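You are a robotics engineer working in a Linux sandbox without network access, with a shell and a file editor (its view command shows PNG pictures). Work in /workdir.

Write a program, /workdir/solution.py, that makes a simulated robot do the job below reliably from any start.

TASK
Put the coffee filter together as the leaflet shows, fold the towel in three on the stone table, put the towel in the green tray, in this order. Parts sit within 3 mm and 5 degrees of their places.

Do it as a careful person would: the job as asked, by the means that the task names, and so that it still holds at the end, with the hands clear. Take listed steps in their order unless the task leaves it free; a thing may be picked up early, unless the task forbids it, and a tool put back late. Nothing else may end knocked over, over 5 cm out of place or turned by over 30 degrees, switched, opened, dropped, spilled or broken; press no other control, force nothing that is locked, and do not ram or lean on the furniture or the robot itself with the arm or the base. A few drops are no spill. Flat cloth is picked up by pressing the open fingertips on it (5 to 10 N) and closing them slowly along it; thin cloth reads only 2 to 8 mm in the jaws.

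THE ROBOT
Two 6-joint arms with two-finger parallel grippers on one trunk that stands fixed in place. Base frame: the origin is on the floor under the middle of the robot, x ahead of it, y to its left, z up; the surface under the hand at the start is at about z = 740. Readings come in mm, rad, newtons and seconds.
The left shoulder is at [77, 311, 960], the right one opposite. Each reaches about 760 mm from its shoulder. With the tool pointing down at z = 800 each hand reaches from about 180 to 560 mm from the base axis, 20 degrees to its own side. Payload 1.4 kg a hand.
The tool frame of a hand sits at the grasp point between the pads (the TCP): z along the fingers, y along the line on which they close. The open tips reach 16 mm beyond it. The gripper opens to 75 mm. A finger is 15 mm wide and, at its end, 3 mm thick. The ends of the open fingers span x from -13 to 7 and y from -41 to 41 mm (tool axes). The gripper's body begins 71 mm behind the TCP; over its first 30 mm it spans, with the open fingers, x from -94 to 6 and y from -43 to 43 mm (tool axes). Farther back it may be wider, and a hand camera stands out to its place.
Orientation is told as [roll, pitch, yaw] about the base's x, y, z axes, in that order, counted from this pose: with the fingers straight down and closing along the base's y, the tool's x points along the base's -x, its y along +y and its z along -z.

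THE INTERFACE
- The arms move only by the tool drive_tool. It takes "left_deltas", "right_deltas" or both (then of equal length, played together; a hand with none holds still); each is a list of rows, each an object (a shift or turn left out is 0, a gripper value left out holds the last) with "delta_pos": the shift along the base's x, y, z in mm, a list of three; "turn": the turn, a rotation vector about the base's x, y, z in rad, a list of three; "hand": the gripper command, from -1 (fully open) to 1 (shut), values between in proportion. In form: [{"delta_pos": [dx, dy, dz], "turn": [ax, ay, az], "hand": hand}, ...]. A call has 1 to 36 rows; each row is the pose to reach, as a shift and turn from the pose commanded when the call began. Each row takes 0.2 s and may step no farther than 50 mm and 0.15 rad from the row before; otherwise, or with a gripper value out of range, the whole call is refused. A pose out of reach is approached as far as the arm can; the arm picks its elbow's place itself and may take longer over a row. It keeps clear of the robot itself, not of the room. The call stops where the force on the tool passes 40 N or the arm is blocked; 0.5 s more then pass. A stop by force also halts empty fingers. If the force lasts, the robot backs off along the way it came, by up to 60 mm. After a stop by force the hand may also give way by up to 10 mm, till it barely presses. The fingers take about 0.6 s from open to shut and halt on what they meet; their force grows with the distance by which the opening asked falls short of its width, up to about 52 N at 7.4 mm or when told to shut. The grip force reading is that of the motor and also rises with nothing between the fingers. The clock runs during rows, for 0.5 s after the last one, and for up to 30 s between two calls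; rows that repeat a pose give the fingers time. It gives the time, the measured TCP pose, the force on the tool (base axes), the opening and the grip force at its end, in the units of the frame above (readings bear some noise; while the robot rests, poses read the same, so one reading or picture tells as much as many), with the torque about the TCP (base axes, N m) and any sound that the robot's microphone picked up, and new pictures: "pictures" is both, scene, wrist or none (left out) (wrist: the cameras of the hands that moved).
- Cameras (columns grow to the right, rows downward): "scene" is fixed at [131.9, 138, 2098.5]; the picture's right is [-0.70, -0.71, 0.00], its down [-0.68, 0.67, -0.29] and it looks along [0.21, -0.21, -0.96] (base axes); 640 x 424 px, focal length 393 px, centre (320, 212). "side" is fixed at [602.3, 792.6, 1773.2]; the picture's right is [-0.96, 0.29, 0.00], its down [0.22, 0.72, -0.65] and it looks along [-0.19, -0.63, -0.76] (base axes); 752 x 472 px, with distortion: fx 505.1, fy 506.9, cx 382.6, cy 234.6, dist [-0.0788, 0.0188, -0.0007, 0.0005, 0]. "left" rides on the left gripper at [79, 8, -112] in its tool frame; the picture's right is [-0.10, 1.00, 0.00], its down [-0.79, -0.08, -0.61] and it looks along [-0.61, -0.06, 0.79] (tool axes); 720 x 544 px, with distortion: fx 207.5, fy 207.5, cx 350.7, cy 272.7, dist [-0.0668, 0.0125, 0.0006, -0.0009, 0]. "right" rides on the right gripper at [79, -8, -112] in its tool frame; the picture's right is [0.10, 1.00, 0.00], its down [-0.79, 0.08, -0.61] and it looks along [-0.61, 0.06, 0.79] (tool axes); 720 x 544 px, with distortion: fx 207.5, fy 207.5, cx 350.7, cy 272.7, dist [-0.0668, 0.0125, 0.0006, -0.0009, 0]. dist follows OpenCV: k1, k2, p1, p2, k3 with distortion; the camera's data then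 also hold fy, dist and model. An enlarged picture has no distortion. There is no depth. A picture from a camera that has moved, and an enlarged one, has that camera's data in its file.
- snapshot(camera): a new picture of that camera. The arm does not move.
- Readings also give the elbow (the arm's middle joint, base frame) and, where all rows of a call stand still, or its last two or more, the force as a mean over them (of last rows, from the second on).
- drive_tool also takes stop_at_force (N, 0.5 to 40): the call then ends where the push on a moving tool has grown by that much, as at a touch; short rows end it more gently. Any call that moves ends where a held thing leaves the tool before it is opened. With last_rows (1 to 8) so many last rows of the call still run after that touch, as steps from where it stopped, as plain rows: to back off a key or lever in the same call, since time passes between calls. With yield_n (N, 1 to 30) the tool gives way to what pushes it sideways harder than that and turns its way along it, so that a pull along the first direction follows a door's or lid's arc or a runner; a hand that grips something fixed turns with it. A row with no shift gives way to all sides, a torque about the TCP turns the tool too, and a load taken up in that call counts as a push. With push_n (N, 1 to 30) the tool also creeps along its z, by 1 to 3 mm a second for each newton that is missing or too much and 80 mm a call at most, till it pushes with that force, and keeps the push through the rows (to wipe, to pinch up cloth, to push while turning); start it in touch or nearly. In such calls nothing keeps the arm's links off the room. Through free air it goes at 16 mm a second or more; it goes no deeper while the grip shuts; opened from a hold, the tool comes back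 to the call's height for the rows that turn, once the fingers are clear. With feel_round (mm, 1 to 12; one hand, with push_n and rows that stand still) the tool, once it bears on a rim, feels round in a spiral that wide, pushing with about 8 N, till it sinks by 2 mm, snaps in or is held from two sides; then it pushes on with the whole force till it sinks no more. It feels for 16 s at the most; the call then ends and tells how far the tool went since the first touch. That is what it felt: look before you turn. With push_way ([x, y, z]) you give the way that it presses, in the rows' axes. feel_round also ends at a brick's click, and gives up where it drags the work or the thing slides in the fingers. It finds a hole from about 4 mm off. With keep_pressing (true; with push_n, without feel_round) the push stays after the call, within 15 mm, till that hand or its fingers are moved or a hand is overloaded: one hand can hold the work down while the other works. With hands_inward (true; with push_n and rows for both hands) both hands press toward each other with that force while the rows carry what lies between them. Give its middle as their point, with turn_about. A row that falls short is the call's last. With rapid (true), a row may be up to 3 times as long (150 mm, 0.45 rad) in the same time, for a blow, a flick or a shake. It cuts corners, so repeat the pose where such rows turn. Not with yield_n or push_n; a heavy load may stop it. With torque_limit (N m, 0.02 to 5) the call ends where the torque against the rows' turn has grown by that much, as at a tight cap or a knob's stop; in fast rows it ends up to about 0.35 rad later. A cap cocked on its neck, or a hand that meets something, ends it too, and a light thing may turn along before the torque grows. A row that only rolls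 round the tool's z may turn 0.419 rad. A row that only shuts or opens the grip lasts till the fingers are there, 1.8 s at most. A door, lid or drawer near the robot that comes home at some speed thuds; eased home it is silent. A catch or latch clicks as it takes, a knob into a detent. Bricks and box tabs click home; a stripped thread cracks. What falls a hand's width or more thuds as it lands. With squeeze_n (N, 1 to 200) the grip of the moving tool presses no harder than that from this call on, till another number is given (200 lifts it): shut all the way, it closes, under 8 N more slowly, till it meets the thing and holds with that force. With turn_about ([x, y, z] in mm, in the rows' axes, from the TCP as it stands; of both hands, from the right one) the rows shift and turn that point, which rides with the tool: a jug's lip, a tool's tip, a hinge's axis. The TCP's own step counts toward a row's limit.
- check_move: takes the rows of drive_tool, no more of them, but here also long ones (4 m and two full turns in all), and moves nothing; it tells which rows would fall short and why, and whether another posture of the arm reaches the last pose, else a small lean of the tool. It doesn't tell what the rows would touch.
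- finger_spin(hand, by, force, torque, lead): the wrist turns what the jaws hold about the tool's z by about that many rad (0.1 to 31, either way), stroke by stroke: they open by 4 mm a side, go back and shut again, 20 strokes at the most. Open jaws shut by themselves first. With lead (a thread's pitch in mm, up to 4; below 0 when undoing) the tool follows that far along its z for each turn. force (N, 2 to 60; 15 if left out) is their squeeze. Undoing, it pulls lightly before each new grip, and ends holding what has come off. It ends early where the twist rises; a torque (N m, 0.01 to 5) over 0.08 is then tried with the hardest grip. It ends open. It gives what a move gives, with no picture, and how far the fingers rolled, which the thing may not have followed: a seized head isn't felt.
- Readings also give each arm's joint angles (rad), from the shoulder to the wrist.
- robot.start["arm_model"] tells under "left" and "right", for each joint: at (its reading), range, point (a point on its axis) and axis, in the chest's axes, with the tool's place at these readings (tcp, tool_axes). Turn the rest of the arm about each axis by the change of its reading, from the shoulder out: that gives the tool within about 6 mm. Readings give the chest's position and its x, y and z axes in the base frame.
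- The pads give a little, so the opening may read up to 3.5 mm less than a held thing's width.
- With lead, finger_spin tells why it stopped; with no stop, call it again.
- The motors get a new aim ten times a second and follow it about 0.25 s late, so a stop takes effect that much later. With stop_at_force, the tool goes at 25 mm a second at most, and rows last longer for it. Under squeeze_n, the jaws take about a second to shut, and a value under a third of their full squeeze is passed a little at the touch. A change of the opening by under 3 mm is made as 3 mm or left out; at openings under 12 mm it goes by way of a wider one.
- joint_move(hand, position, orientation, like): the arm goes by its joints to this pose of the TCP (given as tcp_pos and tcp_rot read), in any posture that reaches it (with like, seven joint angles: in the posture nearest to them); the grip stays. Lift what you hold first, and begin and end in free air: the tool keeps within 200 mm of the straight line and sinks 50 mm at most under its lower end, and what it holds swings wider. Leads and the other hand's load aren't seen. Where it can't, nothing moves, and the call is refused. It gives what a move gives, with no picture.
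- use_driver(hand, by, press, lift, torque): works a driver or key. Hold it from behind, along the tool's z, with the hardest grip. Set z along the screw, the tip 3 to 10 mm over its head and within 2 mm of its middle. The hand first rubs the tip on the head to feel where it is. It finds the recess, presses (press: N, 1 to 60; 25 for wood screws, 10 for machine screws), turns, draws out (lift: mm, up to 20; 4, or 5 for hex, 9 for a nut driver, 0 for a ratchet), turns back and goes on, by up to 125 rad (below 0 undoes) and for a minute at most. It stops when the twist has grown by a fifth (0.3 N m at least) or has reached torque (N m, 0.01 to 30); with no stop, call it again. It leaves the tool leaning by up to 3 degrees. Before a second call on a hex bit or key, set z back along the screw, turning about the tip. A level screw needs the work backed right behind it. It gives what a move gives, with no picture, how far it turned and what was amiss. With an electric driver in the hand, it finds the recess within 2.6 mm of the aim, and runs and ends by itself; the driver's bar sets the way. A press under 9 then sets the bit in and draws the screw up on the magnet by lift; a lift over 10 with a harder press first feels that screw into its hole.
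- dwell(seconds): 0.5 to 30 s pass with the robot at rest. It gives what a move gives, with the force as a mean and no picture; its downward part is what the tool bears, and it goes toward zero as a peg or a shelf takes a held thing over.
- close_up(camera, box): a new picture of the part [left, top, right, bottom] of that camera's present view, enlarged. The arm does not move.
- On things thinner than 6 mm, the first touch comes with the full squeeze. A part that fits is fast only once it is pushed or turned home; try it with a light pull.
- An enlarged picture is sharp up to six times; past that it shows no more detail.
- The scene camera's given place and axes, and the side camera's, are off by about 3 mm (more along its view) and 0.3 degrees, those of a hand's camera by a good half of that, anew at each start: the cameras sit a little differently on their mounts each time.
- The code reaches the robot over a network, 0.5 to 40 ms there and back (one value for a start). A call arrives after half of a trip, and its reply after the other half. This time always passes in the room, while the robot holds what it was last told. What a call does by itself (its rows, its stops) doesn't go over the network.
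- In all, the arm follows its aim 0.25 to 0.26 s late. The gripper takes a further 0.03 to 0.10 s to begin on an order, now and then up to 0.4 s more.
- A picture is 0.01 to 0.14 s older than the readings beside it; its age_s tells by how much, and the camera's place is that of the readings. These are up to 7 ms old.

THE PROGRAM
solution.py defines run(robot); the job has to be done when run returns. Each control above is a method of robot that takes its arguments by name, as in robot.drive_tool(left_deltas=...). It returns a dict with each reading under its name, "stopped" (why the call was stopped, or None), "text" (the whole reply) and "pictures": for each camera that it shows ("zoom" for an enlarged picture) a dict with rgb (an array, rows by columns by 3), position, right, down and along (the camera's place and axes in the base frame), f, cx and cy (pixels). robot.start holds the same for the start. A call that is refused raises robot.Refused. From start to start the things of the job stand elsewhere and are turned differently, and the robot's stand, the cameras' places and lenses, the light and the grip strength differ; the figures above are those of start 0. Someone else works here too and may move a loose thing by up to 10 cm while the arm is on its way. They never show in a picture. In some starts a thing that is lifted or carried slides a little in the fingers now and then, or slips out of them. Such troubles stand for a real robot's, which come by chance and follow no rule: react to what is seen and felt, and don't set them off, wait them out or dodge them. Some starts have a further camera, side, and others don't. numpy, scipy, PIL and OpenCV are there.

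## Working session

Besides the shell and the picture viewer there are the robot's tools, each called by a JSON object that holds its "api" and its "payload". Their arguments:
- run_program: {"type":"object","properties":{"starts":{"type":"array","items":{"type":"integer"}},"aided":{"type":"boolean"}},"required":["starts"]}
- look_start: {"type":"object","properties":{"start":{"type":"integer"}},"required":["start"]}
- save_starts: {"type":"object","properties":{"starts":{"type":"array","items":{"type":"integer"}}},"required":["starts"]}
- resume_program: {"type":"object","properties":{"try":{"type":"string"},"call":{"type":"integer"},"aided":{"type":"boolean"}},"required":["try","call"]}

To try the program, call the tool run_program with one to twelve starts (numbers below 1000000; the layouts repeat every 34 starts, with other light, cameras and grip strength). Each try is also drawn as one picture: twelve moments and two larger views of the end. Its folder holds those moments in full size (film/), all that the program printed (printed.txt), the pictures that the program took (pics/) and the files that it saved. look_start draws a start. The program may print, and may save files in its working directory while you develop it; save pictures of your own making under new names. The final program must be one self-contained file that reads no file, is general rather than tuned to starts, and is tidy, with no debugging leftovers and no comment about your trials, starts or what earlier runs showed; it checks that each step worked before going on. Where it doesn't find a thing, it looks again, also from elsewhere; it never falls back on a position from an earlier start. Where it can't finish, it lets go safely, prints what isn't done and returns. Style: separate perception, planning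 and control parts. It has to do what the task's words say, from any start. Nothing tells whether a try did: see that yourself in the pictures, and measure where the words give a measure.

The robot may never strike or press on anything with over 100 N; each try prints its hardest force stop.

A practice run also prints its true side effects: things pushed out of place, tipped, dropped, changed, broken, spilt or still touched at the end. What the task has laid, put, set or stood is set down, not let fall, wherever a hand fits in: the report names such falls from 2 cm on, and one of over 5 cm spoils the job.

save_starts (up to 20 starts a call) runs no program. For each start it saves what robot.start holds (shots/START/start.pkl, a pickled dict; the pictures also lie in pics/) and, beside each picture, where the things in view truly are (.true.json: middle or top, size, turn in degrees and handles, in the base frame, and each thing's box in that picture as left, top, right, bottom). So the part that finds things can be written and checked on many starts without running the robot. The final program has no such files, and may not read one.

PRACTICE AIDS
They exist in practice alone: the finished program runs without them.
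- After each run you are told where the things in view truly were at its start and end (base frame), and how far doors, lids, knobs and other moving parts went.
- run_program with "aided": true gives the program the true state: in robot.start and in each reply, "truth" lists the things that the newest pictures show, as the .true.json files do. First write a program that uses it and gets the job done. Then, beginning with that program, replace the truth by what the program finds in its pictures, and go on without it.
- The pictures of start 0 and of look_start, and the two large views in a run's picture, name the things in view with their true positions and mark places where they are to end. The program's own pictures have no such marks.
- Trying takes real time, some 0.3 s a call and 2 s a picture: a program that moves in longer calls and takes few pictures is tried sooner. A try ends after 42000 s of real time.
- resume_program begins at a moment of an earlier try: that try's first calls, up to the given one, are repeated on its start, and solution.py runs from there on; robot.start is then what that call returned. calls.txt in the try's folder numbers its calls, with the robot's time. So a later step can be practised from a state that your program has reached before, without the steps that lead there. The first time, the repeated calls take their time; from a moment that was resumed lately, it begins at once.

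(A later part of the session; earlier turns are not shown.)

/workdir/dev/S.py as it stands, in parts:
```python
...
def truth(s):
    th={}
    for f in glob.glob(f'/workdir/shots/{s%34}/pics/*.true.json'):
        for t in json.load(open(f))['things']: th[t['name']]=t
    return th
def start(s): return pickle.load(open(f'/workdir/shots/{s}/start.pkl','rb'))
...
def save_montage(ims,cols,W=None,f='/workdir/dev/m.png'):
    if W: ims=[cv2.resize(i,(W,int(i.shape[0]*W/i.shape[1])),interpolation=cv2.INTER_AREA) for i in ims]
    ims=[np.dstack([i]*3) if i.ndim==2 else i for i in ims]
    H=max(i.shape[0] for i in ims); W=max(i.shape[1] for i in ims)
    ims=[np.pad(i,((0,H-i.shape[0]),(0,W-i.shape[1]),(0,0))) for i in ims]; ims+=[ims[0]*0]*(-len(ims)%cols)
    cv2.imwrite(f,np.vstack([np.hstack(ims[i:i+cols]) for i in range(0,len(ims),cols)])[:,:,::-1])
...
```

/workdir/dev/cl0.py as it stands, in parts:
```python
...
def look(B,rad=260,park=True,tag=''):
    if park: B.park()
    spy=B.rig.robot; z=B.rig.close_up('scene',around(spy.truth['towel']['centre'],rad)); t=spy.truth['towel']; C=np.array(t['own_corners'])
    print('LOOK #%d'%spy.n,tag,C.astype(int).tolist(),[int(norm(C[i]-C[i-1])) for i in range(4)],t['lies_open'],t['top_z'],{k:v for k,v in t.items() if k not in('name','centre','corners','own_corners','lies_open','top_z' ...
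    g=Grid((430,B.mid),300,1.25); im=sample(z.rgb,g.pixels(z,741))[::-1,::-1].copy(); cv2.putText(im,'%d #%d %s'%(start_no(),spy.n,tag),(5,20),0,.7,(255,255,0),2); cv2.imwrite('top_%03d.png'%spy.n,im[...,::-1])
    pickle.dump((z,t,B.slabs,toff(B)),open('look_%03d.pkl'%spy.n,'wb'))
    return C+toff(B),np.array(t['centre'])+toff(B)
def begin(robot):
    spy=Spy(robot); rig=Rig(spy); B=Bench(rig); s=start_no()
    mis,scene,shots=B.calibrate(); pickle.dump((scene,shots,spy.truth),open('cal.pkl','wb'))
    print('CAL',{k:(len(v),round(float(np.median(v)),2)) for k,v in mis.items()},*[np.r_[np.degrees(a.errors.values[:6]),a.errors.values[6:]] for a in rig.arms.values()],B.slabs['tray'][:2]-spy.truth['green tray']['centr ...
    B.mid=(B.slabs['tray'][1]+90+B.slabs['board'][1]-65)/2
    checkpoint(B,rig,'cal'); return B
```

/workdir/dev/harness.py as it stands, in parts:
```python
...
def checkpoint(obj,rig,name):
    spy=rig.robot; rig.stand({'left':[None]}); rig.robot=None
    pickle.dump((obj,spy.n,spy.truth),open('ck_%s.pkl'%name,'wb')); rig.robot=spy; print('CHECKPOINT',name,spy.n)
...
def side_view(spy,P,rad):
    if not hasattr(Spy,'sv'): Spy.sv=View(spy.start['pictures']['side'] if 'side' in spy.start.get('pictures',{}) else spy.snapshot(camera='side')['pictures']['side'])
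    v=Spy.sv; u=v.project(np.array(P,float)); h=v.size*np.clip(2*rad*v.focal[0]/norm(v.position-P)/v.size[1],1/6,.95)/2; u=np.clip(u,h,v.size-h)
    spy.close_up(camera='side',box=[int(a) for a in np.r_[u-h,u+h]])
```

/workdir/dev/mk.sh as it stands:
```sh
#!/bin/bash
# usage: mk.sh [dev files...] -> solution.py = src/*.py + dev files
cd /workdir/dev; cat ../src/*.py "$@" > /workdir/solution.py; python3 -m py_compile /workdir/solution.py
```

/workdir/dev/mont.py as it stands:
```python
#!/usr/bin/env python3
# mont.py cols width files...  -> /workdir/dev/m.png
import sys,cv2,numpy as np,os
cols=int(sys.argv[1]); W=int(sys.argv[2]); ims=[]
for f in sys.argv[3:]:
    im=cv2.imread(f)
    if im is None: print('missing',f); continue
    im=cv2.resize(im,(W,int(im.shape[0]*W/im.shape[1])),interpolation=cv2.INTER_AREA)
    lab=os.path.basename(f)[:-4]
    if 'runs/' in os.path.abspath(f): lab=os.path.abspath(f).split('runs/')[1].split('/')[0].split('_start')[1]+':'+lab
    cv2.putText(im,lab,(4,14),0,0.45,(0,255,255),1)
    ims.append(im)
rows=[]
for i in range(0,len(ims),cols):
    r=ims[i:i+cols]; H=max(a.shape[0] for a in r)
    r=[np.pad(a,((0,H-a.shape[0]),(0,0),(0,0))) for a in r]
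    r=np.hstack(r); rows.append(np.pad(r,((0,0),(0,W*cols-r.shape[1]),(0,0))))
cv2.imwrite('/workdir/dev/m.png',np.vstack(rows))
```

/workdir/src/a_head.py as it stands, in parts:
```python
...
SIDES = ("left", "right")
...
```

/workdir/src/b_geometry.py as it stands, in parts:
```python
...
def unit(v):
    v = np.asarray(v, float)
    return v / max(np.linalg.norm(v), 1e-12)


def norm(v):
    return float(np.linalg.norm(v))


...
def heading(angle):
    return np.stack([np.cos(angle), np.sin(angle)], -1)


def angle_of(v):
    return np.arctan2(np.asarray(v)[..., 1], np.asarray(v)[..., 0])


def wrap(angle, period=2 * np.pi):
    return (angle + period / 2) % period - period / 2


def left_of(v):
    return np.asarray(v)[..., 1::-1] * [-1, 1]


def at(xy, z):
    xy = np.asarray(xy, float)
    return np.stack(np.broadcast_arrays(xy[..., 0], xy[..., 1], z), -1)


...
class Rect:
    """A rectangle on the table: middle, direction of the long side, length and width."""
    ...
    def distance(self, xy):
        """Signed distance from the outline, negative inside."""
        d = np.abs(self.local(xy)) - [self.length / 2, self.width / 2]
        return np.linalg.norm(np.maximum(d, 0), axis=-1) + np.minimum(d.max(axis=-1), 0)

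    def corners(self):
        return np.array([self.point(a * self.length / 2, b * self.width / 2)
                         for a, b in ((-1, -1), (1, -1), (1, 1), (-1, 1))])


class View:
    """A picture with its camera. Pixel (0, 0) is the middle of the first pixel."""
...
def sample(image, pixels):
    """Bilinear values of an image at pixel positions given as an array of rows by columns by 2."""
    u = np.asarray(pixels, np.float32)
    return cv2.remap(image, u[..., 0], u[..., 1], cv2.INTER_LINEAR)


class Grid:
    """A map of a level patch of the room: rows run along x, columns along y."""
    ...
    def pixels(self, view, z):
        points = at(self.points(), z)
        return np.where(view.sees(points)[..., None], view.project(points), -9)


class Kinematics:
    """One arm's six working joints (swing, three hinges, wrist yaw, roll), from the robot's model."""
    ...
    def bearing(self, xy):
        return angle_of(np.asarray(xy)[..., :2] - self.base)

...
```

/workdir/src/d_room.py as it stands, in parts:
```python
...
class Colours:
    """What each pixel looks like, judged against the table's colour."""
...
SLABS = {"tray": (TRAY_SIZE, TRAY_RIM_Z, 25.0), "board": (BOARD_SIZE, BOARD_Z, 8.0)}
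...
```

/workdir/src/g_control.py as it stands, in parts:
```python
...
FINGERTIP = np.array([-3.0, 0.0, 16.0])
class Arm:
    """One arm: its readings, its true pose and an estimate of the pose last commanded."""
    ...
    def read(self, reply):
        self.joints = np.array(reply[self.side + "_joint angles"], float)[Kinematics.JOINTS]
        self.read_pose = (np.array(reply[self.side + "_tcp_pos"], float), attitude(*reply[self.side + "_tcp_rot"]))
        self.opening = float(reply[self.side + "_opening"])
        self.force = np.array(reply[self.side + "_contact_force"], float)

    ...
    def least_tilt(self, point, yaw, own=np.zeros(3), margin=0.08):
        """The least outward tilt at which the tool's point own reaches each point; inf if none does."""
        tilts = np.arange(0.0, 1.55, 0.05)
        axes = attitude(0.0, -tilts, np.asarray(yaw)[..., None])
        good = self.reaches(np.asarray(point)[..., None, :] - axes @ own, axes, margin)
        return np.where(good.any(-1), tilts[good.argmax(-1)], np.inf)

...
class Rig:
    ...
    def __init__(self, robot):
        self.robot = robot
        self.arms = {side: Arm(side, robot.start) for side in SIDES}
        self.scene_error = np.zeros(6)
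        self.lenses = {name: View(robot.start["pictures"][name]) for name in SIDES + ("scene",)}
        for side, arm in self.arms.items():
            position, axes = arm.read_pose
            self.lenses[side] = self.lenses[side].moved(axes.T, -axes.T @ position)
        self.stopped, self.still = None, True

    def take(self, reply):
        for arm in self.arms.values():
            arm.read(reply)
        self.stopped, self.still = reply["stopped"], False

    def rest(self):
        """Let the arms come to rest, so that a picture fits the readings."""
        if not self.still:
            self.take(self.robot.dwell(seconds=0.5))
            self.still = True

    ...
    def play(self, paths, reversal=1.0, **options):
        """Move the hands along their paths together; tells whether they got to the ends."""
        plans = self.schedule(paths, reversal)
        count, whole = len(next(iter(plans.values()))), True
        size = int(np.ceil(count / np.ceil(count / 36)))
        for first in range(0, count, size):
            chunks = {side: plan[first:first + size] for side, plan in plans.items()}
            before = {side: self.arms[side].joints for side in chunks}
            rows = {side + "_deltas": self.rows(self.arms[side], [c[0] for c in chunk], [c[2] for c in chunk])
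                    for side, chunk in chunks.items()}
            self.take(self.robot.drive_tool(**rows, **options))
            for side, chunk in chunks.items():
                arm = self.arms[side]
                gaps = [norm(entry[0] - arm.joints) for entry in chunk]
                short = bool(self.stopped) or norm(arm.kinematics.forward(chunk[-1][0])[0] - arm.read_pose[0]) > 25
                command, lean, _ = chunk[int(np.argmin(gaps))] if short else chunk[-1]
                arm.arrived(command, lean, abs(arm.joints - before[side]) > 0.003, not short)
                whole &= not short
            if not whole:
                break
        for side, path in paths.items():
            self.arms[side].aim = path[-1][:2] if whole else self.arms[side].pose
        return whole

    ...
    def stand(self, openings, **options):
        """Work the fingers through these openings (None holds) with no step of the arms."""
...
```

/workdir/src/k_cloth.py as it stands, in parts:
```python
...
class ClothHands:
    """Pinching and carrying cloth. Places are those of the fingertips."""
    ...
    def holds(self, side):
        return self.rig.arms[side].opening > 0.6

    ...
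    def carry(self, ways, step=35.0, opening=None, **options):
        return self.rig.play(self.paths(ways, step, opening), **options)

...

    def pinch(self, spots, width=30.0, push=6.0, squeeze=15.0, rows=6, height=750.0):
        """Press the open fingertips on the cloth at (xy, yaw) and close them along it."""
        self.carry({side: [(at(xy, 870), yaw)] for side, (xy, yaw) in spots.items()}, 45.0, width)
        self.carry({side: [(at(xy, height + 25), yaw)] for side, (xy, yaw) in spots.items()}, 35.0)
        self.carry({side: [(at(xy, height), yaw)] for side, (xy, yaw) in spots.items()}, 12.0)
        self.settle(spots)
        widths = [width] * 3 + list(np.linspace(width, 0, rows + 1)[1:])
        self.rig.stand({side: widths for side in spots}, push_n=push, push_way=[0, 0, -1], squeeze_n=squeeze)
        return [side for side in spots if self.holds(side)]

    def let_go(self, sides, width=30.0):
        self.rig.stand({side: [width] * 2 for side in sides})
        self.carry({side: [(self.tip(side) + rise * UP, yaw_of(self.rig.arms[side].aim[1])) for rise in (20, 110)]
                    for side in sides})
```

{"api": "run_program", "payload": {"starts": [10,23,3], "aided": true}}

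```text
start 10: the program ran to its end; ended at 82 s after 66 calls; force stops 0; side effects: none; picture: runs/011_start10/film.png
truly, at the start (base frame, mm): plain filter cup middle [511.0, 220.0, 777.0], turned -24.0 degrees; pierced filter chamber middle [294.0, 216.0, 782.0], turned -155.0 degrees; filter plunger middle [509.0, 129.0, 771.0], turned 77.0 degrees; filter lid middle [414.0, 207.0, 761.0], turned 88.0 degrees; towel middle [448.0, -122.0, 766.0], its own corners [[490.0, -137.0, 741.0], [479.0, -233.0, 741.0], [466.0, -190.0, 757.0], [443.0, 1.0, 741.0]], 18% lying open; stone table top [545.0, -100.0, 740.0], turned -90.0 degrees; towel tray top [386.0, -439.0, 744.0], turned -104.0 degrees; coffee filter board middle [379.0, 208.0, 744.0], turned -92.0 degrees; green tray middle [386.0, -439.0, 751.0], turned -104.0 degrees
truly, at the end (base frame, mm): plain filter cup middle [511.0, 220.0, 777.0], turned -24.0 degrees; pierced filter chamber middle [294.0, 216.0, 782.0], turned -155.0 degrees; filter plunger middle [509.0, 129.0, 771.0], turned 77.0 degrees; filter lid middle [414.0, 207.0, 761.0], turned 88.0 degrees; towel middle [447.0, -119.0, 763.0], its own corners [[490.0, -137.0, 741.0], [479.0, -233.0, 741.0], [465.0, -188.0, 758.0], [442.0, 11.0, 741.0]], 19% lying open; stone table top [545.0, -100.0, 740.0], turned -90.0 degrees; towel tray top [386.0, -439.0, 744.0], turned -104.0 degrees; coffee filter board middle [379.0, 208.0, 744.0], turned -92.0 degrees; green tray middle [386.0, -439.0, 751.0], turned -104.0 degrees

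start 23: the program ran to its end; ended at 80 s after 65 calls; force stops 0; side effects: none; picture: runs/011_start23/film.png
truly, at the start (base frame, mm): plain filter cup middle [554.0, 230.0, 774.0], turned -28.0 degrees; pierced filter chamber middle [332.0, 367.0, 782.0], turned -103.0 degrees; filter plunger middle [265.0, 301.0, 773.0], turned -111.0 degrees; filter lid middle [435.0, 310.0, 761.0], turned 80.0 degrees; towel middle [421.0, -11.0, 763.0], its own corners [[475.0, -23.0, 741.0], [427.0, -109.0, 741.0], [452.0, -87.0, 771.0], [406.0, 109.0, 741.0]], 20% lying open; stone table top [545.0, 0.0, 740.0], turned -90.0 degrees; towel tray top [361.0, -253.0, 744.0], turned -102.0 degrees; coffee filter board middle [400.0, 316.0, 744.0], turned -100.0 degrees; green tray middle [361.0, -253.0, 751.0], turned -102.0 degrees
truly, at the end (base frame, mm): plain filter cup middle [554.0, 230.0, 774.0], turned -28.0 degrees; pierced filter chamber middle [332.0, 367.0, 782.0], turned -103.0 degrees; filter plunger middle [265.0, 301.0, 773.0], turned -111.0 degrees; filter lid middle [435.0, 310.0, 761.0], turned 80.0 degrees; towel middle [421.0, -9.0, 762.0], its own corners [[475.0, -23.0, 741.0], [428.0, -109.0, 741.0], [447.0, -84.0, 768.0], [408.0, 108.0, 741.0]], 20% lying open; stone table top [545.0, 0.0, 740.0], turned -90.0 degrees; towel tray top [361.0, -253.0, 744.0], turned -102.0 degrees; coffee filter board middle [400.0, 316.0, 744.0], turned -100.0 degrees; green tray middle [361.0, -253.0, 751.0], turned -102.0 degrees

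start 3: the program ran to its end; ended at 84 s after 65 calls; force stops 0; side effects: none; picture: runs/011_start3/film.png
truly, at the start (base frame, mm): plain filter cup middle [529.0, 259.0, 777.0], turned 46.0 degrees; pierced filter chamber middle [270.0, 186.0, 778.0], turned 159.0 degrees; filter plunger middle [275.0, 320.0, 773.0], turned -148.0 degrees; filter lid middle [423.0, 205.0, 761.0], turned -79.0 degrees; towel middle [511.0, -59.0, 766.0], its own corners [[550.0, -69.0, 741.0], [499.0, -154.0, 741.0], [540.0, -127.0, 770.0], [462.0, 35.0, 741.0]], 17% lying open; stone table top [595.0, -50.0, 740.0], turned -90.0 degrees; towel tray top [417.0, -341.0, 744.0], turned -88.0 degrees; coffee filter board middle [402.0, 267.0, 744.0], turned -93.0 degrees; green tray middle [417.0, -341.0, 751.0], turned -88.0 degrees
truly, at the end (base frame, mm): plain filter cup middle [529.0, 259.0, 777.0], turned 46.0 degrees; pierced filter chamber middle [270.0, 186.0, 778.0], turned 159.0 degrees; filter plunger middle [275.0, 320.0, 773.0], turned -148.0 degrees; filter lid middle [423.0, 205.0, 761.0], turned -79.0 degrees; towel middle [452.0, -22.0, 752.0], its own corners [[544.0, -5.0, 741.0], [564.0, -31.0, 741.0], [324.0, 16.0, 741.0], [292.0, 13.0, 743.0]], 30% lying open; stone table top [595.0, -50.0, 740.0], turned -90.0 degrees; towel tray top [417.0, -341.0, 744.0], turned -88.0 degrees; green tray middle [417.0, -341.0, 751.0], turned -88.0 degrees; coffee filter board middle [402.0, 267.0, 744.0], turned -93.0 degrees
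```

```bash
cd /workdir; for s in 10 23 3; do grep -E "CAL" runs/011_start$s/log.txt; grep -A8 -m1 LOOK runs/011_start$s/log.txt | cut -c1-250; done; python3 dev/mont.py 6 320 $(for s in 10 23 3; do ls runs/011_start$s/top*.png | head -2; done)
```

```text
CAL {'scene': (174, 0.13), 'right': (725, 0.66), 'left': (759, 0.38)} [-0.3 -0.2  1.1  1.2  0.6  0.8  0.5  1.5] [ 0.2  0.3  0.4  0.8 -0.3  0.9  0.5  1.2] [-5.   1.3] [-10.6   1.2]
LOOK #50  [[490, -137, 741], [479, -233, 741], [466, -190, 757], [443, 1, 741]] [145, 96, 47, 193] 0.18 806.0 
#51 t=60/88 l[12] [443.9, -26.2, 889.3] F[-3.0, 2.5, -0.3] op 29.4 
#52 t=61/90 l[3] [432.4, -23.7, 794.8] F[-1.0, 0.8, 0.6] op 29.4 
#53 t=62/95 l[3] [439.4, -22.3, 767.8] F[-0.3, 0.6, 1.4] op 29.4 
#54 t=63/98 l[1] [439.7, -25.6, 769.0] F[-4.5, 4.8, 0.5] op 29.4 
#55 t=66/112 l[9] [437.0, -26.5, 763.4] F[-5.0, 3.7, 1.6] op 7.0 {'push_n': 6.0, 'push_way': [0, 0, -1], 'squeeze_n': 15.0} stopped in row 7 (left hand): the held thing left the tool; the commanded pose is now the measured one
held ['left']
#56 t=70/124 l[19] [590.7, -124.2, 1172.4] F[-4.7, 3.6, -2.2] op 10.4 
#57 t=74/130 l[19] [291.4, -25.0, 765.1] F[-1.9, 3.3, -0.1] op 10.4 
CAL {'scene': (193, 0.19), 'left': (668, 0.79), 'right': (714, 0.84)} [-2.1  0.8  1.   5.1  0.7  4.4  1.1  1.6] [ 0.9 -0.9  2.5 -2.3 -0.1  5.1  0.2  1. ] [-4.3  4.1] [-11.4   3.7]
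LOOK #51  [[475, -23, 741], [427, -109, 741], [452, -87, 771], [406, 109, 741]] [148, 98, 44, 203] 0.2 806.0 
#52 t=61/85 l[12] [414.2, 69.5, 893.3] F[-2.2, 2.8, -1.0] op 30.0 
#53 t=62/86 l[3] [412.7, 69.5, 799.0] F[-0.5, 0.1, 1.5] op 30.0 
#54 t=63/89 l[3] [419.4, 64.9, 771.9] F[-2.3, 1.7, 1.3] op 30.0 
#55 t=71/127 l[9] [418.4, 64.4, 759.6] F[-0.4, -1.3, 8.5] op 0.0 {'push_n': 6.0, 'push_way': [0, 0, -1], 'squeeze_n': 15.0}
held []
#56 t=73/133 l[34] [416.5, 67.3, 826.1] F[-0.8, -0.9, 0.0] op 0.0  stopped in row 4 (left hand): the held thing left the tool; the commanded pose is now the measured one
#57 t=74/134 l[2] [416.5, 67.1, 826.2] F[-0.1, -0.6, -1.0] op 30.0 
#58 t=76/136 l[6] [414.4, 68.4, 929.6] F[-0.1, 1.2, -1.3] op 30.0 
CAL {'right': (664, 0.62), 'left': (712, 0.46), 'scene': (188, 0.13)} [ 0.5 -0.7  1.5 -3.7 -0.3  5.5  0.6  1.5] [-1.4  1.  -1.   1.1 -0.5 -0.4  1.2  1.2] [-1.  -4.3] [ 8.  -5.3]
LOOK #50  [[550, -69, 741], [499, -154, 741], [540, -127, 770], [462, 35, 741]] [136, 99, 57, 182] 0.17 816.0 
#51 t=61/87 l[12] [466.7, 32.3, 882.6] F[-3.8, 2.2, -1.3] op 30.4 
#52 t=62/89 l[3] [464.9, 27.7, 795.4] F[-0.7, 1.2, 0.8] op 30.4 
#53 t=63/95 l[3] [471.3, 29.0, 767.7] F[-0.6, -0.4, 1.6] op 30.4 
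#54 t=64/100 l[1] [467.7, 27.6, 767.1] F[2.5, -1.8, -0.7] op 30.4 
#55 t=70/127 l[9] [465.0, 30.9, 761.5] F[-5.0, 4.4, 7.8] op 1.7 {'push_n': 6.0, 'push_way': [0, 0, -1], 'squeeze_n': 15.0}
held ['left']
#56 t=77/162 l[35] [289.8, 70.3, 764.3] F[-1.5, 2.6, 1.4] op 1.7 
#57 t=78/167 l[2] [286.9, 71.1, 764.9] F[-2.7, 2.3, 1.5] op 29.8 
```

View /workdir/dev/m.png

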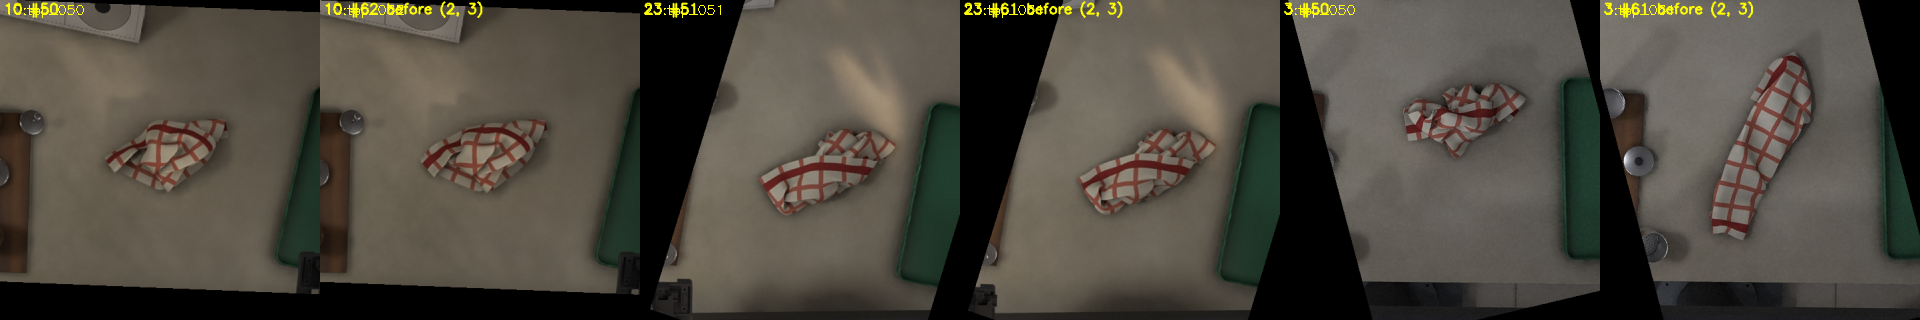

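```bash
cd /workdir/dev; cat > v2.py <<'E'
from S import *
ims=[]
for s in range(34):
    t=truth(s); T=t['stone table']; a=np.radians(T['yaw']+90); f=heading(a); top=np.array(T['top'][:2]); edge=top-390*f
    R={n:Rect(t[k]['centre'][:2],np.radians(t[k]['yaw']+90),*SLABS[n][0]) for n,k in (('tray','green tray'),('board','coffee filter board')) if k in t}
    if len(R)<2: print(s,'missing',list(t)); continue
    m=(R['tray'].middle+R['board'].middle)/2; d=R['board'].middle-R['tray'].middle
    print(s,'edge',int((m-edge)@f),'skew',int(np.degrees(wrap(angle_of(d)-a-np.pi/2))),'gap',int(R['tray'].distance(R['board'].corners()).min()),int(R['board'].distance(R['tray'].corners()).min()),'mid',m.astype(int),end=' | ' if s%2==0 else '\n')
    v=View(start(s)['pictures']['scene']); g=Grid((450,-100),480,4); c=Colours(v); px=g.pixels(v,740)
    im=np.hstack([sample(v.rgb,px)[::-1,::-1],np.dstack([sample(c.table,px)[::-1,::-1]*255]*3).astype(np.uint8)]); cv2.putText(im,str(s),(5,20),0,.7,(255,0,0),2); ims.append(im)
save_montage(ims[:2]+ims[4:10]+ims[13:17]+ims[26:],4)
E
python3 v2.py
```

```text
0 edge 204 skew -2 gap 486 485 mid [ 359 -124] | 1 edge 206 skew 1 gap 420 418 mid [361 -78]
2 edge 192 skew -1 gap 471 472 mid [397 -67] | 3 edge 204 skew 1 gap 440 440 mid [409 -37]
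4 edge 207 skew -3 gap 489 489 mid [412 -37] | 5 edge 218 skew 3 gap 479 478 mid [ 423 -155]
6 edge 239 skew -1 gap 430 428 mid [444   5] | 7 edge 204 skew 0 gap 418 421 mid [409  92]
8 edge 222 skew -1 gap 397 405 mid [427 -27] | 9 missing ['plain filter cup', 'pierced filter chamber', 'filter plunger', 'filter lid', 'towel', 'stone table', 'towel tray', 'coffee filter board']
10 edge 227 skew 0 gap 459 457 mid [ 382 -115] | 11 edge 222 skew -1 gap 458 458 mid [ 377 -107]
12 edge 201 skew -3 gap 378 378 mid [356  37] | 13 edge 232 skew 2 gap 480 480 mid [437  35]
14 edge 207 skew -2 gap 370 370 mid [ 230 -283] | 15 edge 219 skew -2 gap 430 434 mid [424  -4]
16 edge 212 skew -2 gap 414 414 mid [417 -89] | 17 edge 220 skew 0 gap 468 469 mid [ 375 -150]
18 edge 222 skew -1 gap 360 359 mid [377  34] | 19 edge 209 skew 2 gap 492 492 mid [364 -64]
20 edge 210 skew 2 gap 384 384 mid [415 -26] | 21 edge 221 skew -1 gap 364 364 mid [426  83]
22 edge 220 skew 0 gap 377 376 mid [425 -30] | 23 edge 225 skew -3 gap 408 406 mid [380  31]
24 edge 219 skew 0 gap 454 454 mid [374  -1] | 25 edge 195 skew 0 gap 472 463 mid [400 -84]
26 edge 203 skew -4 gap 438 441 mid [408 -34] | 27 edge 225 skew 0 gap 405 414 mid [430 -34]
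28 edge 206 skew 0 gap 477 482 mid [411  30] | 29 edge 223 skew 0 gap 446 446 mid [378 -91]
30 edge 218 skew 0 gap 410 410 mid [423  21] | 31 edge 208 skew -1 gap 422 422 mid [413 -36]
32 missing ['plain filter cup', 'pierced filter chamber', 'filter plunger', 'filter lid', 'towel', 'stone table', 'towel tray', 'green tray']
33 edge 214 skew -1 gap 416 417 mid [369  93]
```

View /workdir/dev/m.png

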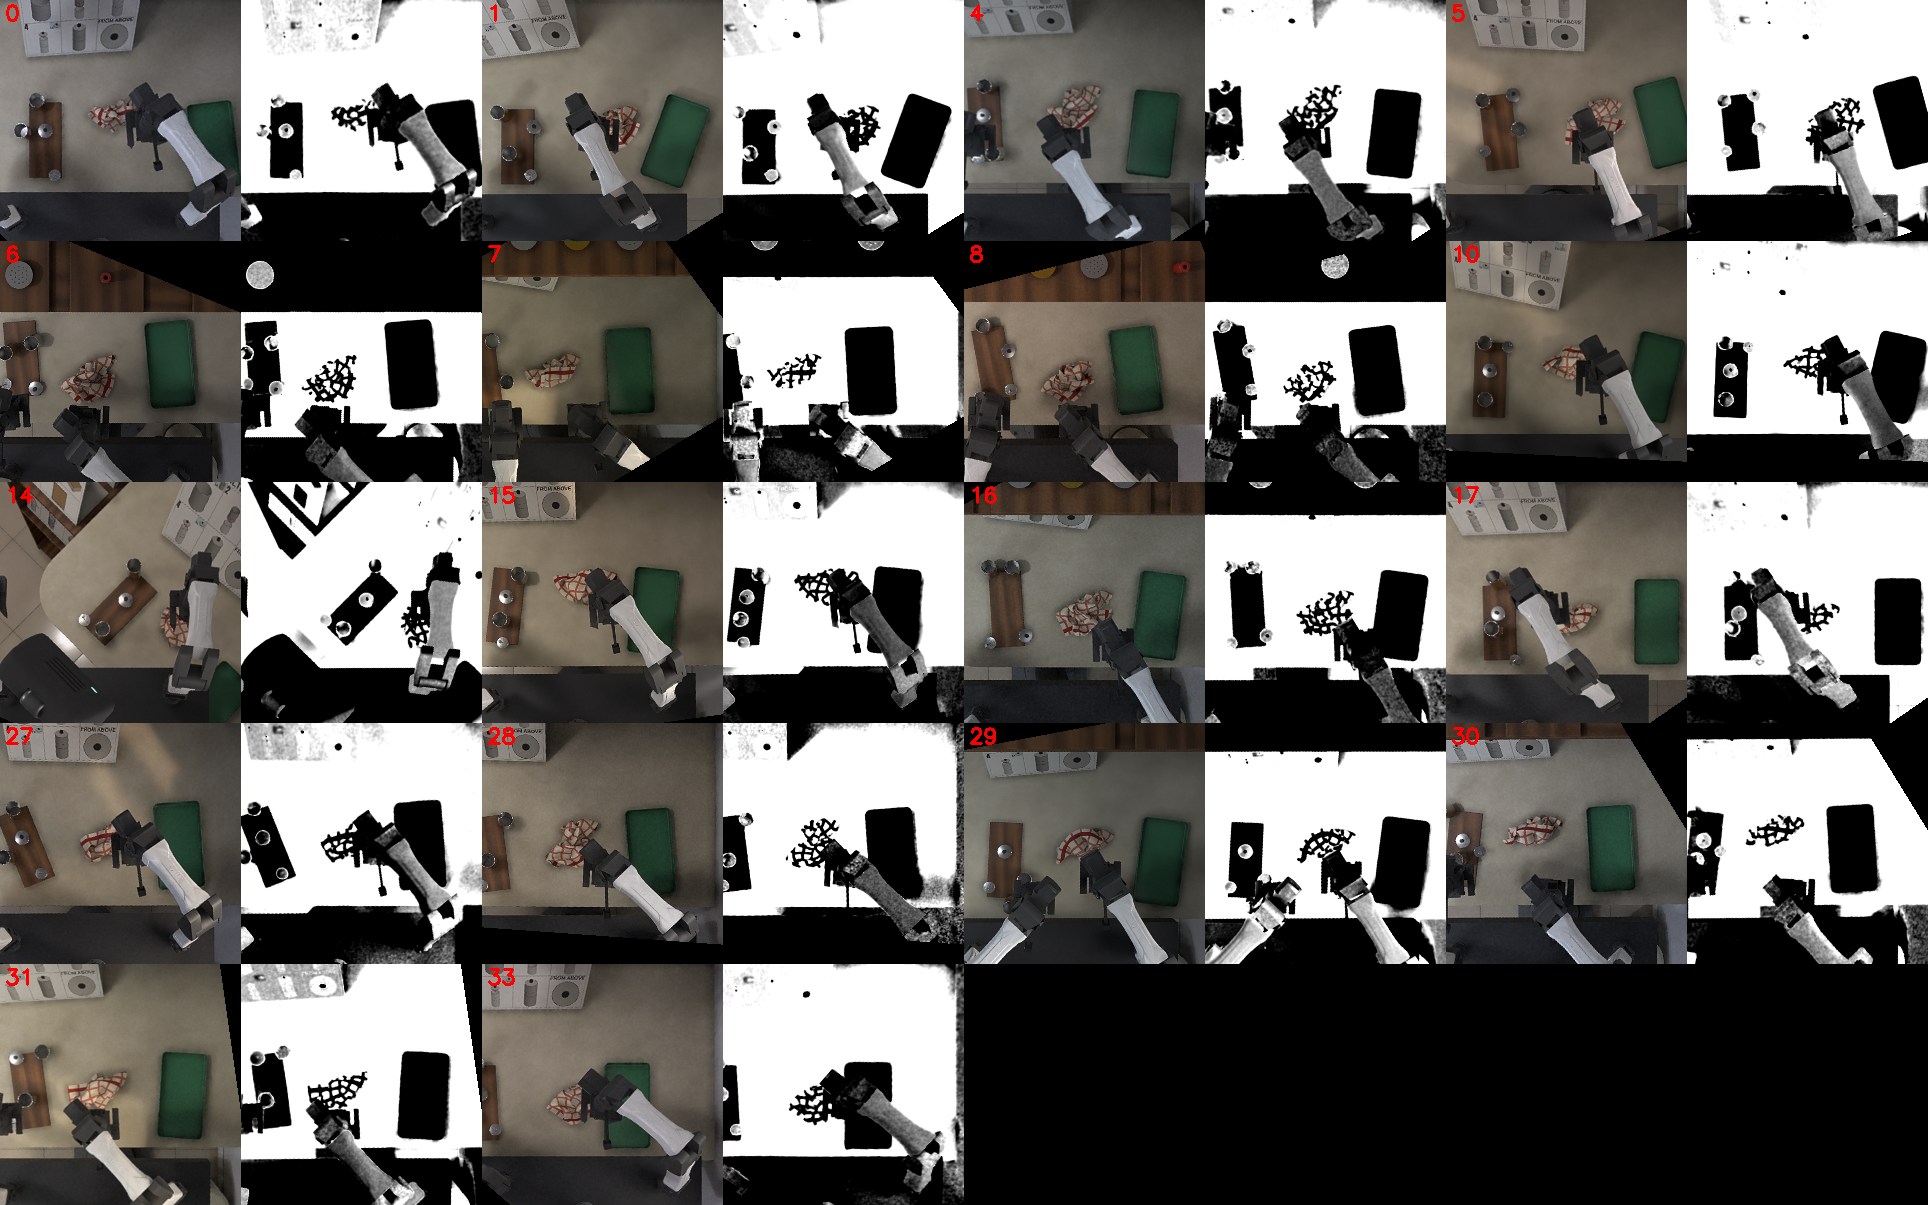

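```bash
cd /workdir
python3 - <<'E'
s=open('/workdir/src/k_cloth.py').read()
s=s.replace("width=30.0, push=6.0, squeeze=15.0, rows=6, height=750.0","width=50.0, push=7.0, squeeze=15.0, rows=7, height=750.0")
s=s.replace('''        self.rig.stand({side: widths for side in spots}, push_n=push, push_way=[0, 0, -1], squeeze_n=squeeze)
''','''        for _ in range(4):
            self.rig.stand({side: widths for side in spots}, push_n=push, push_way=[0, 0, -1], squeeze_n=squeeze)
            if not self.rig.cut_short:
                break
            widths = [0.0, 0.0]
''')
s=s.replace("def let_go(self, sides, width=30.0)","def let_go(self, sides, width=40.0)")
open('/workdir/src/k_cloth.py','w').write(s)
s=open('/workdir/src/g_control.py').read()
s=s.replace('''        self.stopped, self.still = reply["stopped"], False
''','''        self.cut_short = bool(reply["stopped"]) or "stopped in row" in reply["text"]
        self.stopped, self.still = reply["stopped"], False
''').replace("self.stopped, self.still = None, True","self.stopped, self.cut_short, self.still = None, False, True")
s=s.replace("short = bool(self.stopped) or norm(","short = self.cut_short or norm(")
open('/workdir/src/g_control.py','w').write(s)
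E
cat > dev/e7.py <<'E'
def inset(C,i,d=26):
    return (C[i]+unit(C[i-1]-C[i])*d*.7+unit(C[(i+1)%4]-C[i])*d*.7)[:2]
def best_yaw(arm,xy,want):
    c=want+np.arange(-1.5,1.51,.1); t=arm.least_tilt(at(xy,742),c,FINGERTIP,.15); return c[np.argmin(np.minimum(t,9)+.3*abs(c-want))]
def take(B,H,P):
    rig=B.rig; Y={h:best_yaw(rig.arms[h],P[h],.5*rig.arms[h].kinematics.bearing(P[h])) for h in P}
    held=H.pinch({h:(P[h],Y[h]) for h in P})
    if len(held)==len(P): H.carry({h:[(at(P[h],800),Y[h])] for h in P},20); held=[h for h in P if H.holds(h)]
    print('held',held,'of',list(P))
    if len(held)<len(P): H.let_go(list(P)); return None
    return Y
def lay(B,H,Y,end,u,L,travel):
    W=lambda s,z:{h:(at(end[h]+u*s,z),Y[h]) for h in end}
    seq=[W(travel*.7,740+L*.75),W(travel,745+L)]
    H.carry({h:[w[h] for w in seq] for h in end}); B.rig.rest(); side_view(B.rig.robot,at(np.mean(list(end.values()),0)+u*travel,950),280)
    seq=[W(travel*.7,740+L*.82),W(travel*.35,740+L*.45),W(travel*.1,780),W(0,750)]
    H.carry({h:[w[h] for w in seq] for h in end}); print('laid',[H.holds(h) for h in end]); H.let_go(list(end))
def run(robot):
    B=begin(robot); rig=B.rig; H=ClothHands(rig); yc=B.mid
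    for k in range(3):
        C,m=look(B); Y=take(B,H,{'left':C[3,:2]+unit((m-C[3])[:2])*(22+6*k)})
        if Y: break
    lay(B,H,Y,{'left':np.array([300,yc+120])},heading(-.8),440,330)
    for k in range(3):
        C,m=look(B,tag='strip'); a=np.argmax(C[:,1]-C[:,0]); b=np.argmin(C[:,1]-C[:,0]); d=unit(C[b]-C[a])[:2]
        Y=take(B,H,{'left':C[a,:2]+d*(22+6*k),'right':C[b,:2]-d*(22+6*k)})
        if Y: break
    n=heading(-1.15); c=np.array([350,yc-20]); w=max(340,norm(C[a]-C[b])-50)/2
    if Y: lay(B,H,Y,{'left':c-n*w,'right':c+n*w},left_of(n),260,220)
    for k in range(4):
        C,m=look(B,tag='pair')
        if B.rig.robot.truth['towel']['lies_open']>.93: break
        opts=[]
        for pair in ((0,1),(2,3),(1,2),(3,0)):
            i,j=sorted(pair,key=lambda i:-C[i,1]); P={'left':C[i,:2]+unit((m-C[i])[:2])*26,'right':C[j,:2]+unit((m-C[j])[:2])*26}
            t=max(rig.arms[h].least_tilt(at(P[h],742),best_yaw(rig.arms[h],P[h],0.),FINGERTIP) for h in SIDES); full=250 if pair in((0,1),(2,3)) else 350
            if t<.7 and norm(P['left']-P['right'])>175 and P['left'][1]-P['right'][1]>100: opts.append((min(norm(C[i]-m),norm(C[j]-m))+(60 if full==250 else 0),full,pair,P))
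        if not opts: print('no pair'); break
        _,full,pair,P=max(opts,key=lambda o:o[0]); print('pair',pair)
        Y=take(B,H,P)
        if Y: lay(B,H,Y,{h:np.array([270,yc+rig.arms[h].sign*(full/2-25)]) for h in SIDES},heading(0.),610-full,580-full)
    look(B,tag='end')
    checkpoint(B,rig,'flat')
E
dev/mk.sh harness.py cl0.py e7.py; cat > dev/tops.sh <<'E'
#!/bin/bash
# tops.sh RUN cols width : one row of top views per start
cd /workdir; python3 - "$@" <<'P'
import sys,glob,cv2,numpy as np
run,cols,W=sys.argv[1],int(sys.argv[2]),int(sys.argv[3]); rows=[]; sel=sys.argv[4:]
for d in sorted(glob.glob(f'runs/{run}_start*')):
    if sel and d.split('start')[1] not in sel: continue
    ims=[cv2.resize(cv2.imread(f),(W,W),interpolation=cv2.INTER_AREA) for f in sorted(glob.glob(d+'/top_*.png'))]
    if not ims: continue
    ims+=[ims[0]*0]*(-len(ims)%cols); rows+=[np.hstack(ims[i:i+cols]) for i in range(0,len(ims),cols)]
cv2.imwrite('dev/m.png',np.vstack(rows))
P
E
chmod +x dev/tops.sh
```

```text
(no output)
```

{"api": "run_program", "payload": {"starts": [4,28,24,2], "aided": true}}

```text
start 4: the program ran to its end; ended at 131 s after 93 calls; force stops 0; side effects: none; picture: runs/012_start4/film.png
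truly, at the start (base frame, mm): plain filter cup middle [577.0, 276.0, 777.0], turned -28.0 degrees; pierced filter chamber middle [318.0, 240.0, 782.0], turned -114.0 degrees; filter plunger middle [294.0, 323.0, 773.0], turned -167.0 degrees; filter lid middle [466.0, 300.0, 761.0], turned 93.0 degrees; towel middle [499.0, -58.0, 761.0], its own corners [[565.0, -69.0, 741.0], [538.0, -157.0, 741.0], [508.0, -147.0, 765.0], [416.0, 2.0, 741.0]], 23% lying open; stone table top [595.0, -50.0, 740.0], turned -90.0 degrees; towel tray top [393.0, -372.0, 744.0], turned -97.0 degrees; coffee filter board middle [431.0, 298.0, 744.0], turned -87.0 degrees; green tray middle [393.0, -372.0, 751.0], turned -97.0 degrees
truly, at the end (base frame, mm): plain filter cup middle [577.0, 276.0, 777.0], turned -28.0 degrees; pierced filter chamber middle [318.0, 240.0, 782.0], turned -114.0 degrees; filter plunger middle [294.0, 323.0, 773.0], turned -167.0 degrees; filter lid middle [466.0, 300.0, 761.0], turned 93.0 degrees; towel middle [337.0, 47.0, 750.0], its own corners [[552.0, 33.0, 741.0], [375.0, -69.0, 741.0], [289.0, 9.0, 742.0], [308.0, 137.0, 743.0]], 50% lying open; stone table top [595.0, -50.0, 740.0], turned -90.0 degrees; towel tray top [393.0, -372.0, 744.0], turned -97.0 degrees; green tray middle [393.0, -372.0, 751.0], turned -97.0 degrees; coffee filter board middle [431.0, 298.0, 744.0], turned -87.0 degrees

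start 28: the program ran to its end; ended at 141 s after 96 calls; force stops 0; side effects: none; picture: runs/012_start28/film.png
truly, at the start (base frame, mm): plain filter cup middle [530.0, 286.0, 774.0], turned -143.0 degrees; pierced filter chamber middle [372.0, 346.0, 782.0], turned 97.0 degrees; filter plunger middle [279.0, 380.0, 773.0], turned 71.0 degrees; filter lid middle [486.0, 413.0, 761.0], turned -66.0 degrees; towel middle [454.0, 22.0, 761.0], its own corners [[515.0, 24.0, 741.0], [488.0, -67.0, 741.0], [453.0, -60.0, 786.0], [349.0, 82.0, 768.0]], 24% lying open; stone table top [595.0, 50.0, 740.0], turned -90.0 degrees; towel tray top [416.0, -289.0, 744.0], turned -85.0 degrees; coffee filter board middle [407.0, 350.0, 744.0], turned -83.0 degrees; green tray middle [416.0, -289.0, 751.0], turned -85.0 degrees
truly, at the end (base frame, mm): plain filter cup middle [530.0, 286.0, 774.0], turned -143.0 degrees; pierced filter chamber middle [372.0, 346.0, 782.0], turned 97.0 degrees; filter plunger middle [279.0, 380.0, 773.0], turned 71.0 degrees; filter lid middle [486.0, 413.0, 761.0], turned -66.0 degrees; towel middle [363.0, 81.0, 756.0], its own corners [[416.0, 82.0, 741.0], [432.0, 23.0, 741.0], [378.0, 14.0, 748.0], [300.0, 172.0, 741.0]], 22% lying open; stone table top [595.0, 50.0, 740.0], turned -90.0 degrees; towel tray top [416.0, -289.0, 744.0], turned -85.0 degrees; coffee filter board middle [407.0, 350.0, 744.0], turned -83.0 degrees; green tray middle [416.0, -289.0, 751.0], turned -85.0 degrees

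start 24: the program ran to its end; ended at 122 s after 96 calls; force stops 0; side effects: none; picture: runs/012_start24/film.png
truly, at the start (base frame, mm): plain filter cup middle [516.0, 312.0, 777.0], turned 38.0 degrees; pierced filter chamber middle [267.0, 263.0, 782.0], turned -90.0 degrees; filter plunger middle [360.0, 230.0, 771.0], turned -90.0 degrees; filter lid middle [406.0, 311.0, 761.0], turned 94.0 degrees; towel middle [425.0, -60.0, 767.0], its own corners [[469.0, -68.0, 741.0], [435.0, -156.0, 741.0], [451.0, -132.0, 765.0], [351.0, 12.0, 741.0]], 17% lying open; stone table top [545.0, -50.0, 740.0], turned -90.0 degrees; towel tray top [377.0, -311.0, 744.0], turned -83.0 degrees; green tray middle [377.0, -311.0, 751.0], turned -83.0 degrees; coffee filter board middle [371.0, 308.0, 744.0], turned -86.0 degrees
truly, at the end (base frame, mm): plain filter cup middle [516.0, 312.0, 777.0], turned 38.0 degrees; pierced filter chamber middle [267.0, 263.0, 782.0], turned -90.0 degrees; filter plunger middle [360.0, 230.0, 771.0], turned -90.0 degrees; filter lid middle [406.0, 311.0, 761.0], turned 94.0 degrees; towel middle [373.0, 76.0, 754.0], its own corners [[459.0, -12.0, 741.0], [497.0, 13.0, 752.0], [394.0, 79.0, 754.0], [304.0, 118.0, 741.0]], 23% lying open; stone table top [545.0, -50.0, 740.0], turned -90.0 degrees; towel tray top [377.0, -311.0, 744.0], turned -83.0 degrees; coffee filter board middle [371.0, 308.0, 744.0], turned -86.0 degrees; coffee filter leaflet middle [818.0, 111.0, 873.0], turned -90.0 degrees; green tray middle [377.0, -311.0, 751.0], turned -83.0 degrees

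start 2: the program ran to its end; ended at 233 s after 139 calls; force stops 0; side effects: none; picture: runs/012_start2/film.png
truly, at the start (base frame, mm): plain filter cup middle [568.0, 279.0, 775.0], turned -71.0 degrees; pierced filter chamber middle [372.0, 250.0, 782.0], turned 91.0 degrees; filter plunger middle [272.0, 287.0, 773.0], turned 126.0 degrees; filter lid middle [468.0, 203.0, 761.0], turned 41.0 degrees; towel middle [516.0, -14.0, 763.0], its own corners [[558.0, -32.0, 741.0], [512.0, -127.0, 741.0], [546.0, -94.0, 769.0], [583.0, 88.0, 741.0]], 22% lying open; stone table top [595.0, -50.0, 740.0], turned -90.0 degrees; towel tray top [387.0, -386.0, 744.0], turned -93.0 degrees; coffee filter board middle [407.0, 251.0, 744.0], turned -89.0 degrees; green tray middle [387.0, -386.0, 751.0], turned -93.0 degrees
truly, at the end (base frame, mm): plain filter cup middle [568.0, 279.0, 775.0], turned -71.0 degrees; pierced filter chamber middle [372.0, 250.0, 782.0], turned 91.0 degrees; filter plunger middle [272.0, 287.0, 773.0], turned 126.0 degrees; filter lid middle [468.0, 203.0, 761.0], turned 41.0 degrees; towel middle [388.0, -71.0, 746.0], its own corners [[293.0, 54.0, 762.0], [296.0, -166.0, 757.0], [544.0, -235.0, 741.0], [562.0, 30.0, 741.0]], 77% lying open; stone table top [595.0, -50.0, 740.0], turned -90.0 degrees; towel tray top [387.0, -386.0, 744.0], turned -93.0 degrees; green tray middle [387.0, -386.0, 751.0], turned -93.0 degrees; coffee filter board middle [407.0, 251.0, 744.0], turned -89.0 degrees
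```

```bash
cd /workdir; for s in 4 28 24 2; do echo == $s; grep -E "LOOK|held|laid|pair|stopped" runs/012_start$s/log.txt | sed -E 's/\[\[.*\]\]//; s/F\[[^]]*\]//g; s/\{[^}]*\}//' | cut -c1-170; done; dev/tops.sh 012 8 240
```

```text
== 4
LOOK #50   [165, 92, 39, 176] 0.23 809.0 
#56 t=70/144 l[3] [428.2, -7.9, 809.2]  op 0.0  stopped in row 3 (left hand): the held thing left the tool; the commanded pose is now the measured one
held [] of ['left']
LOOK #61   [170, 92, 61, 153] 0.24 804.0 
held ['left'] of ['left']
laid [True]
LOOK #76 strip  [168, 72, 160, 77] 0.31 795.0 
held ['left', 'right'] of ['left', 'right']
laid [True, True]
LOOK #91 pair  [265, 204, 116, 129] 0.5 782.0 
no pair
LOOK #92 end  [265, 204, 116, 129] 0.5 782.0 
== 28
LOOK #50   [177, 94, 57, 176] 0.24 802.0 
#55 t=69/129 l[10] [363.8, 74.6, 760.2]  op 13.0  stopped in row 8 (left hand): the held thing left the tool; the commanded pose is now the measured one
held ['left'] of ['left']
laid [True]
LOOK #66 strip  [165, 66, 56, 202] 0.22 801.0 
held ['left'] of ['left', 'right']
LOOK #76 strip  [156, 64, 53, 190] 0.21 789.0 
held [] of ['left', 'right']
LOOK #85 strip  [161, 64, 53, 199] 0.22 788.0 
#88 t=124/346 l[7] [317.4, 151.3, 801.6]  op 49.9 r[7] [409.4, 27.3, 819.5]  op 49.9  stops so far: 1 stopped in row 4 (left hand): the arm was blocked (arm near the othe
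held [] of ['left', 'right']
LOOK #94 pair  [146, 61, 55, 176] 0.22 796.0 
no pair
LOOK #95 end  [146, 61, 55, 176] 0.22 796.0 
== 24
LOOK #50   [142, 94, 37, 176] 0.17 828.0 
held ['left'] of ['left']
laid [True]
LOOK #65 strip  [191, 40, 123, 88] 0.22 804.0 
#66 t=85/199 l[12] [303.6, 121.0, 906.1]  op 50.0 r[12] [431.5, -40.6, 906.8]  op 50.0  stops so far: 1 stopped in row 12 (left hand): the arm was blocked (arm near the o
held ['left'] of ['left', 'right']
LOOK #74 strip  [195, 46, 119, 97] 0.22 790.0 
#75 t=98/285 l[3] [328.6, 85.8, 783.2]  op 50.0 r[3] [466.0, 4.3, 816.0]  op 50.0  stops so far: 2 stopped in row 2 (left hand): the arm was blocked (arm near the other a
held ['left'] of ['left', 'right']
LOOK #83 strip  [202, 46, 122, 98] 0.23 788.0 
#85 t=110/354 l[3] [322.5, 100.5, 882.1]  op 50.4 r[3] [462.4, 15.2, 894.7]  op 50.0  left hand out of reach, approached as far as the arm can: row 1 (row 1: the arm woul
held [] of ['left', 'right']
LOOK #92 pair  [202, 46, 122, 98] 0.23 788.0 
no pair
LOOK #95 end  [202, 46, 122, 98] 0.23 788.0 
== 2
LOOK #50   [122, 105, 55, 187] 0.22 806.0 
held ['left'] of ['left']
laid [True]
LOOK #65 strip  [160, 178, 227, 172] 0.4 786.0 
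held ['left', 'right'] of ['left', 'right']
laid [True, True]
LOOK #80 pair  [261, 243, 153, 222] 0.53 788.0 
pair (0, 1)
held ['left', 'right'] of ['left', 'right']
laid [True, True]
LOOK #95 pair  [228, 237, 235, 262] 0.65 774.0 
pair (2, 3)
#100 t=159/523 l[10] [486.1, 49.3, 758.5]  op 6.5 r[10] [487.5, -175.4, 757.7]  op 7.8  stopped in row 9 (right hand): the held thing left the tool; the commanded pose is
held ['left', 'right'] of ['left', 'right']
laid [True, True]
LOOK #111 pair  [178, 276, 224, 227] 0.63 775.0 
pair (0, 1)
#116 t=191/653 l[10] [431.3, 118.2, 758.0]  op 6.5 r[10] [483.0, -119.6, 757.9]  op 6.5  stopped in row 9 (right hand): the held thing left the tool; the commanded pose i
held ['left'] of ['left', 'right']
LOOK #122 pair  [175, 276, 222, 228] 0.63 775.0 
pair (0, 1)
#127 t=215/732 l[10] [443.2, 116.5, 757.9]  op 13.9 r[10] [486.4, -113.6, 757.4]  op 13.0  stopped in row 8 (left hand): the held thing left the tool; the commanded pose 
held ['left', 'right'] of ['left', 'right']
laid [True, True]
LOOK #138 end  [270, 220, 257, 265] 0.77 784.0 
```

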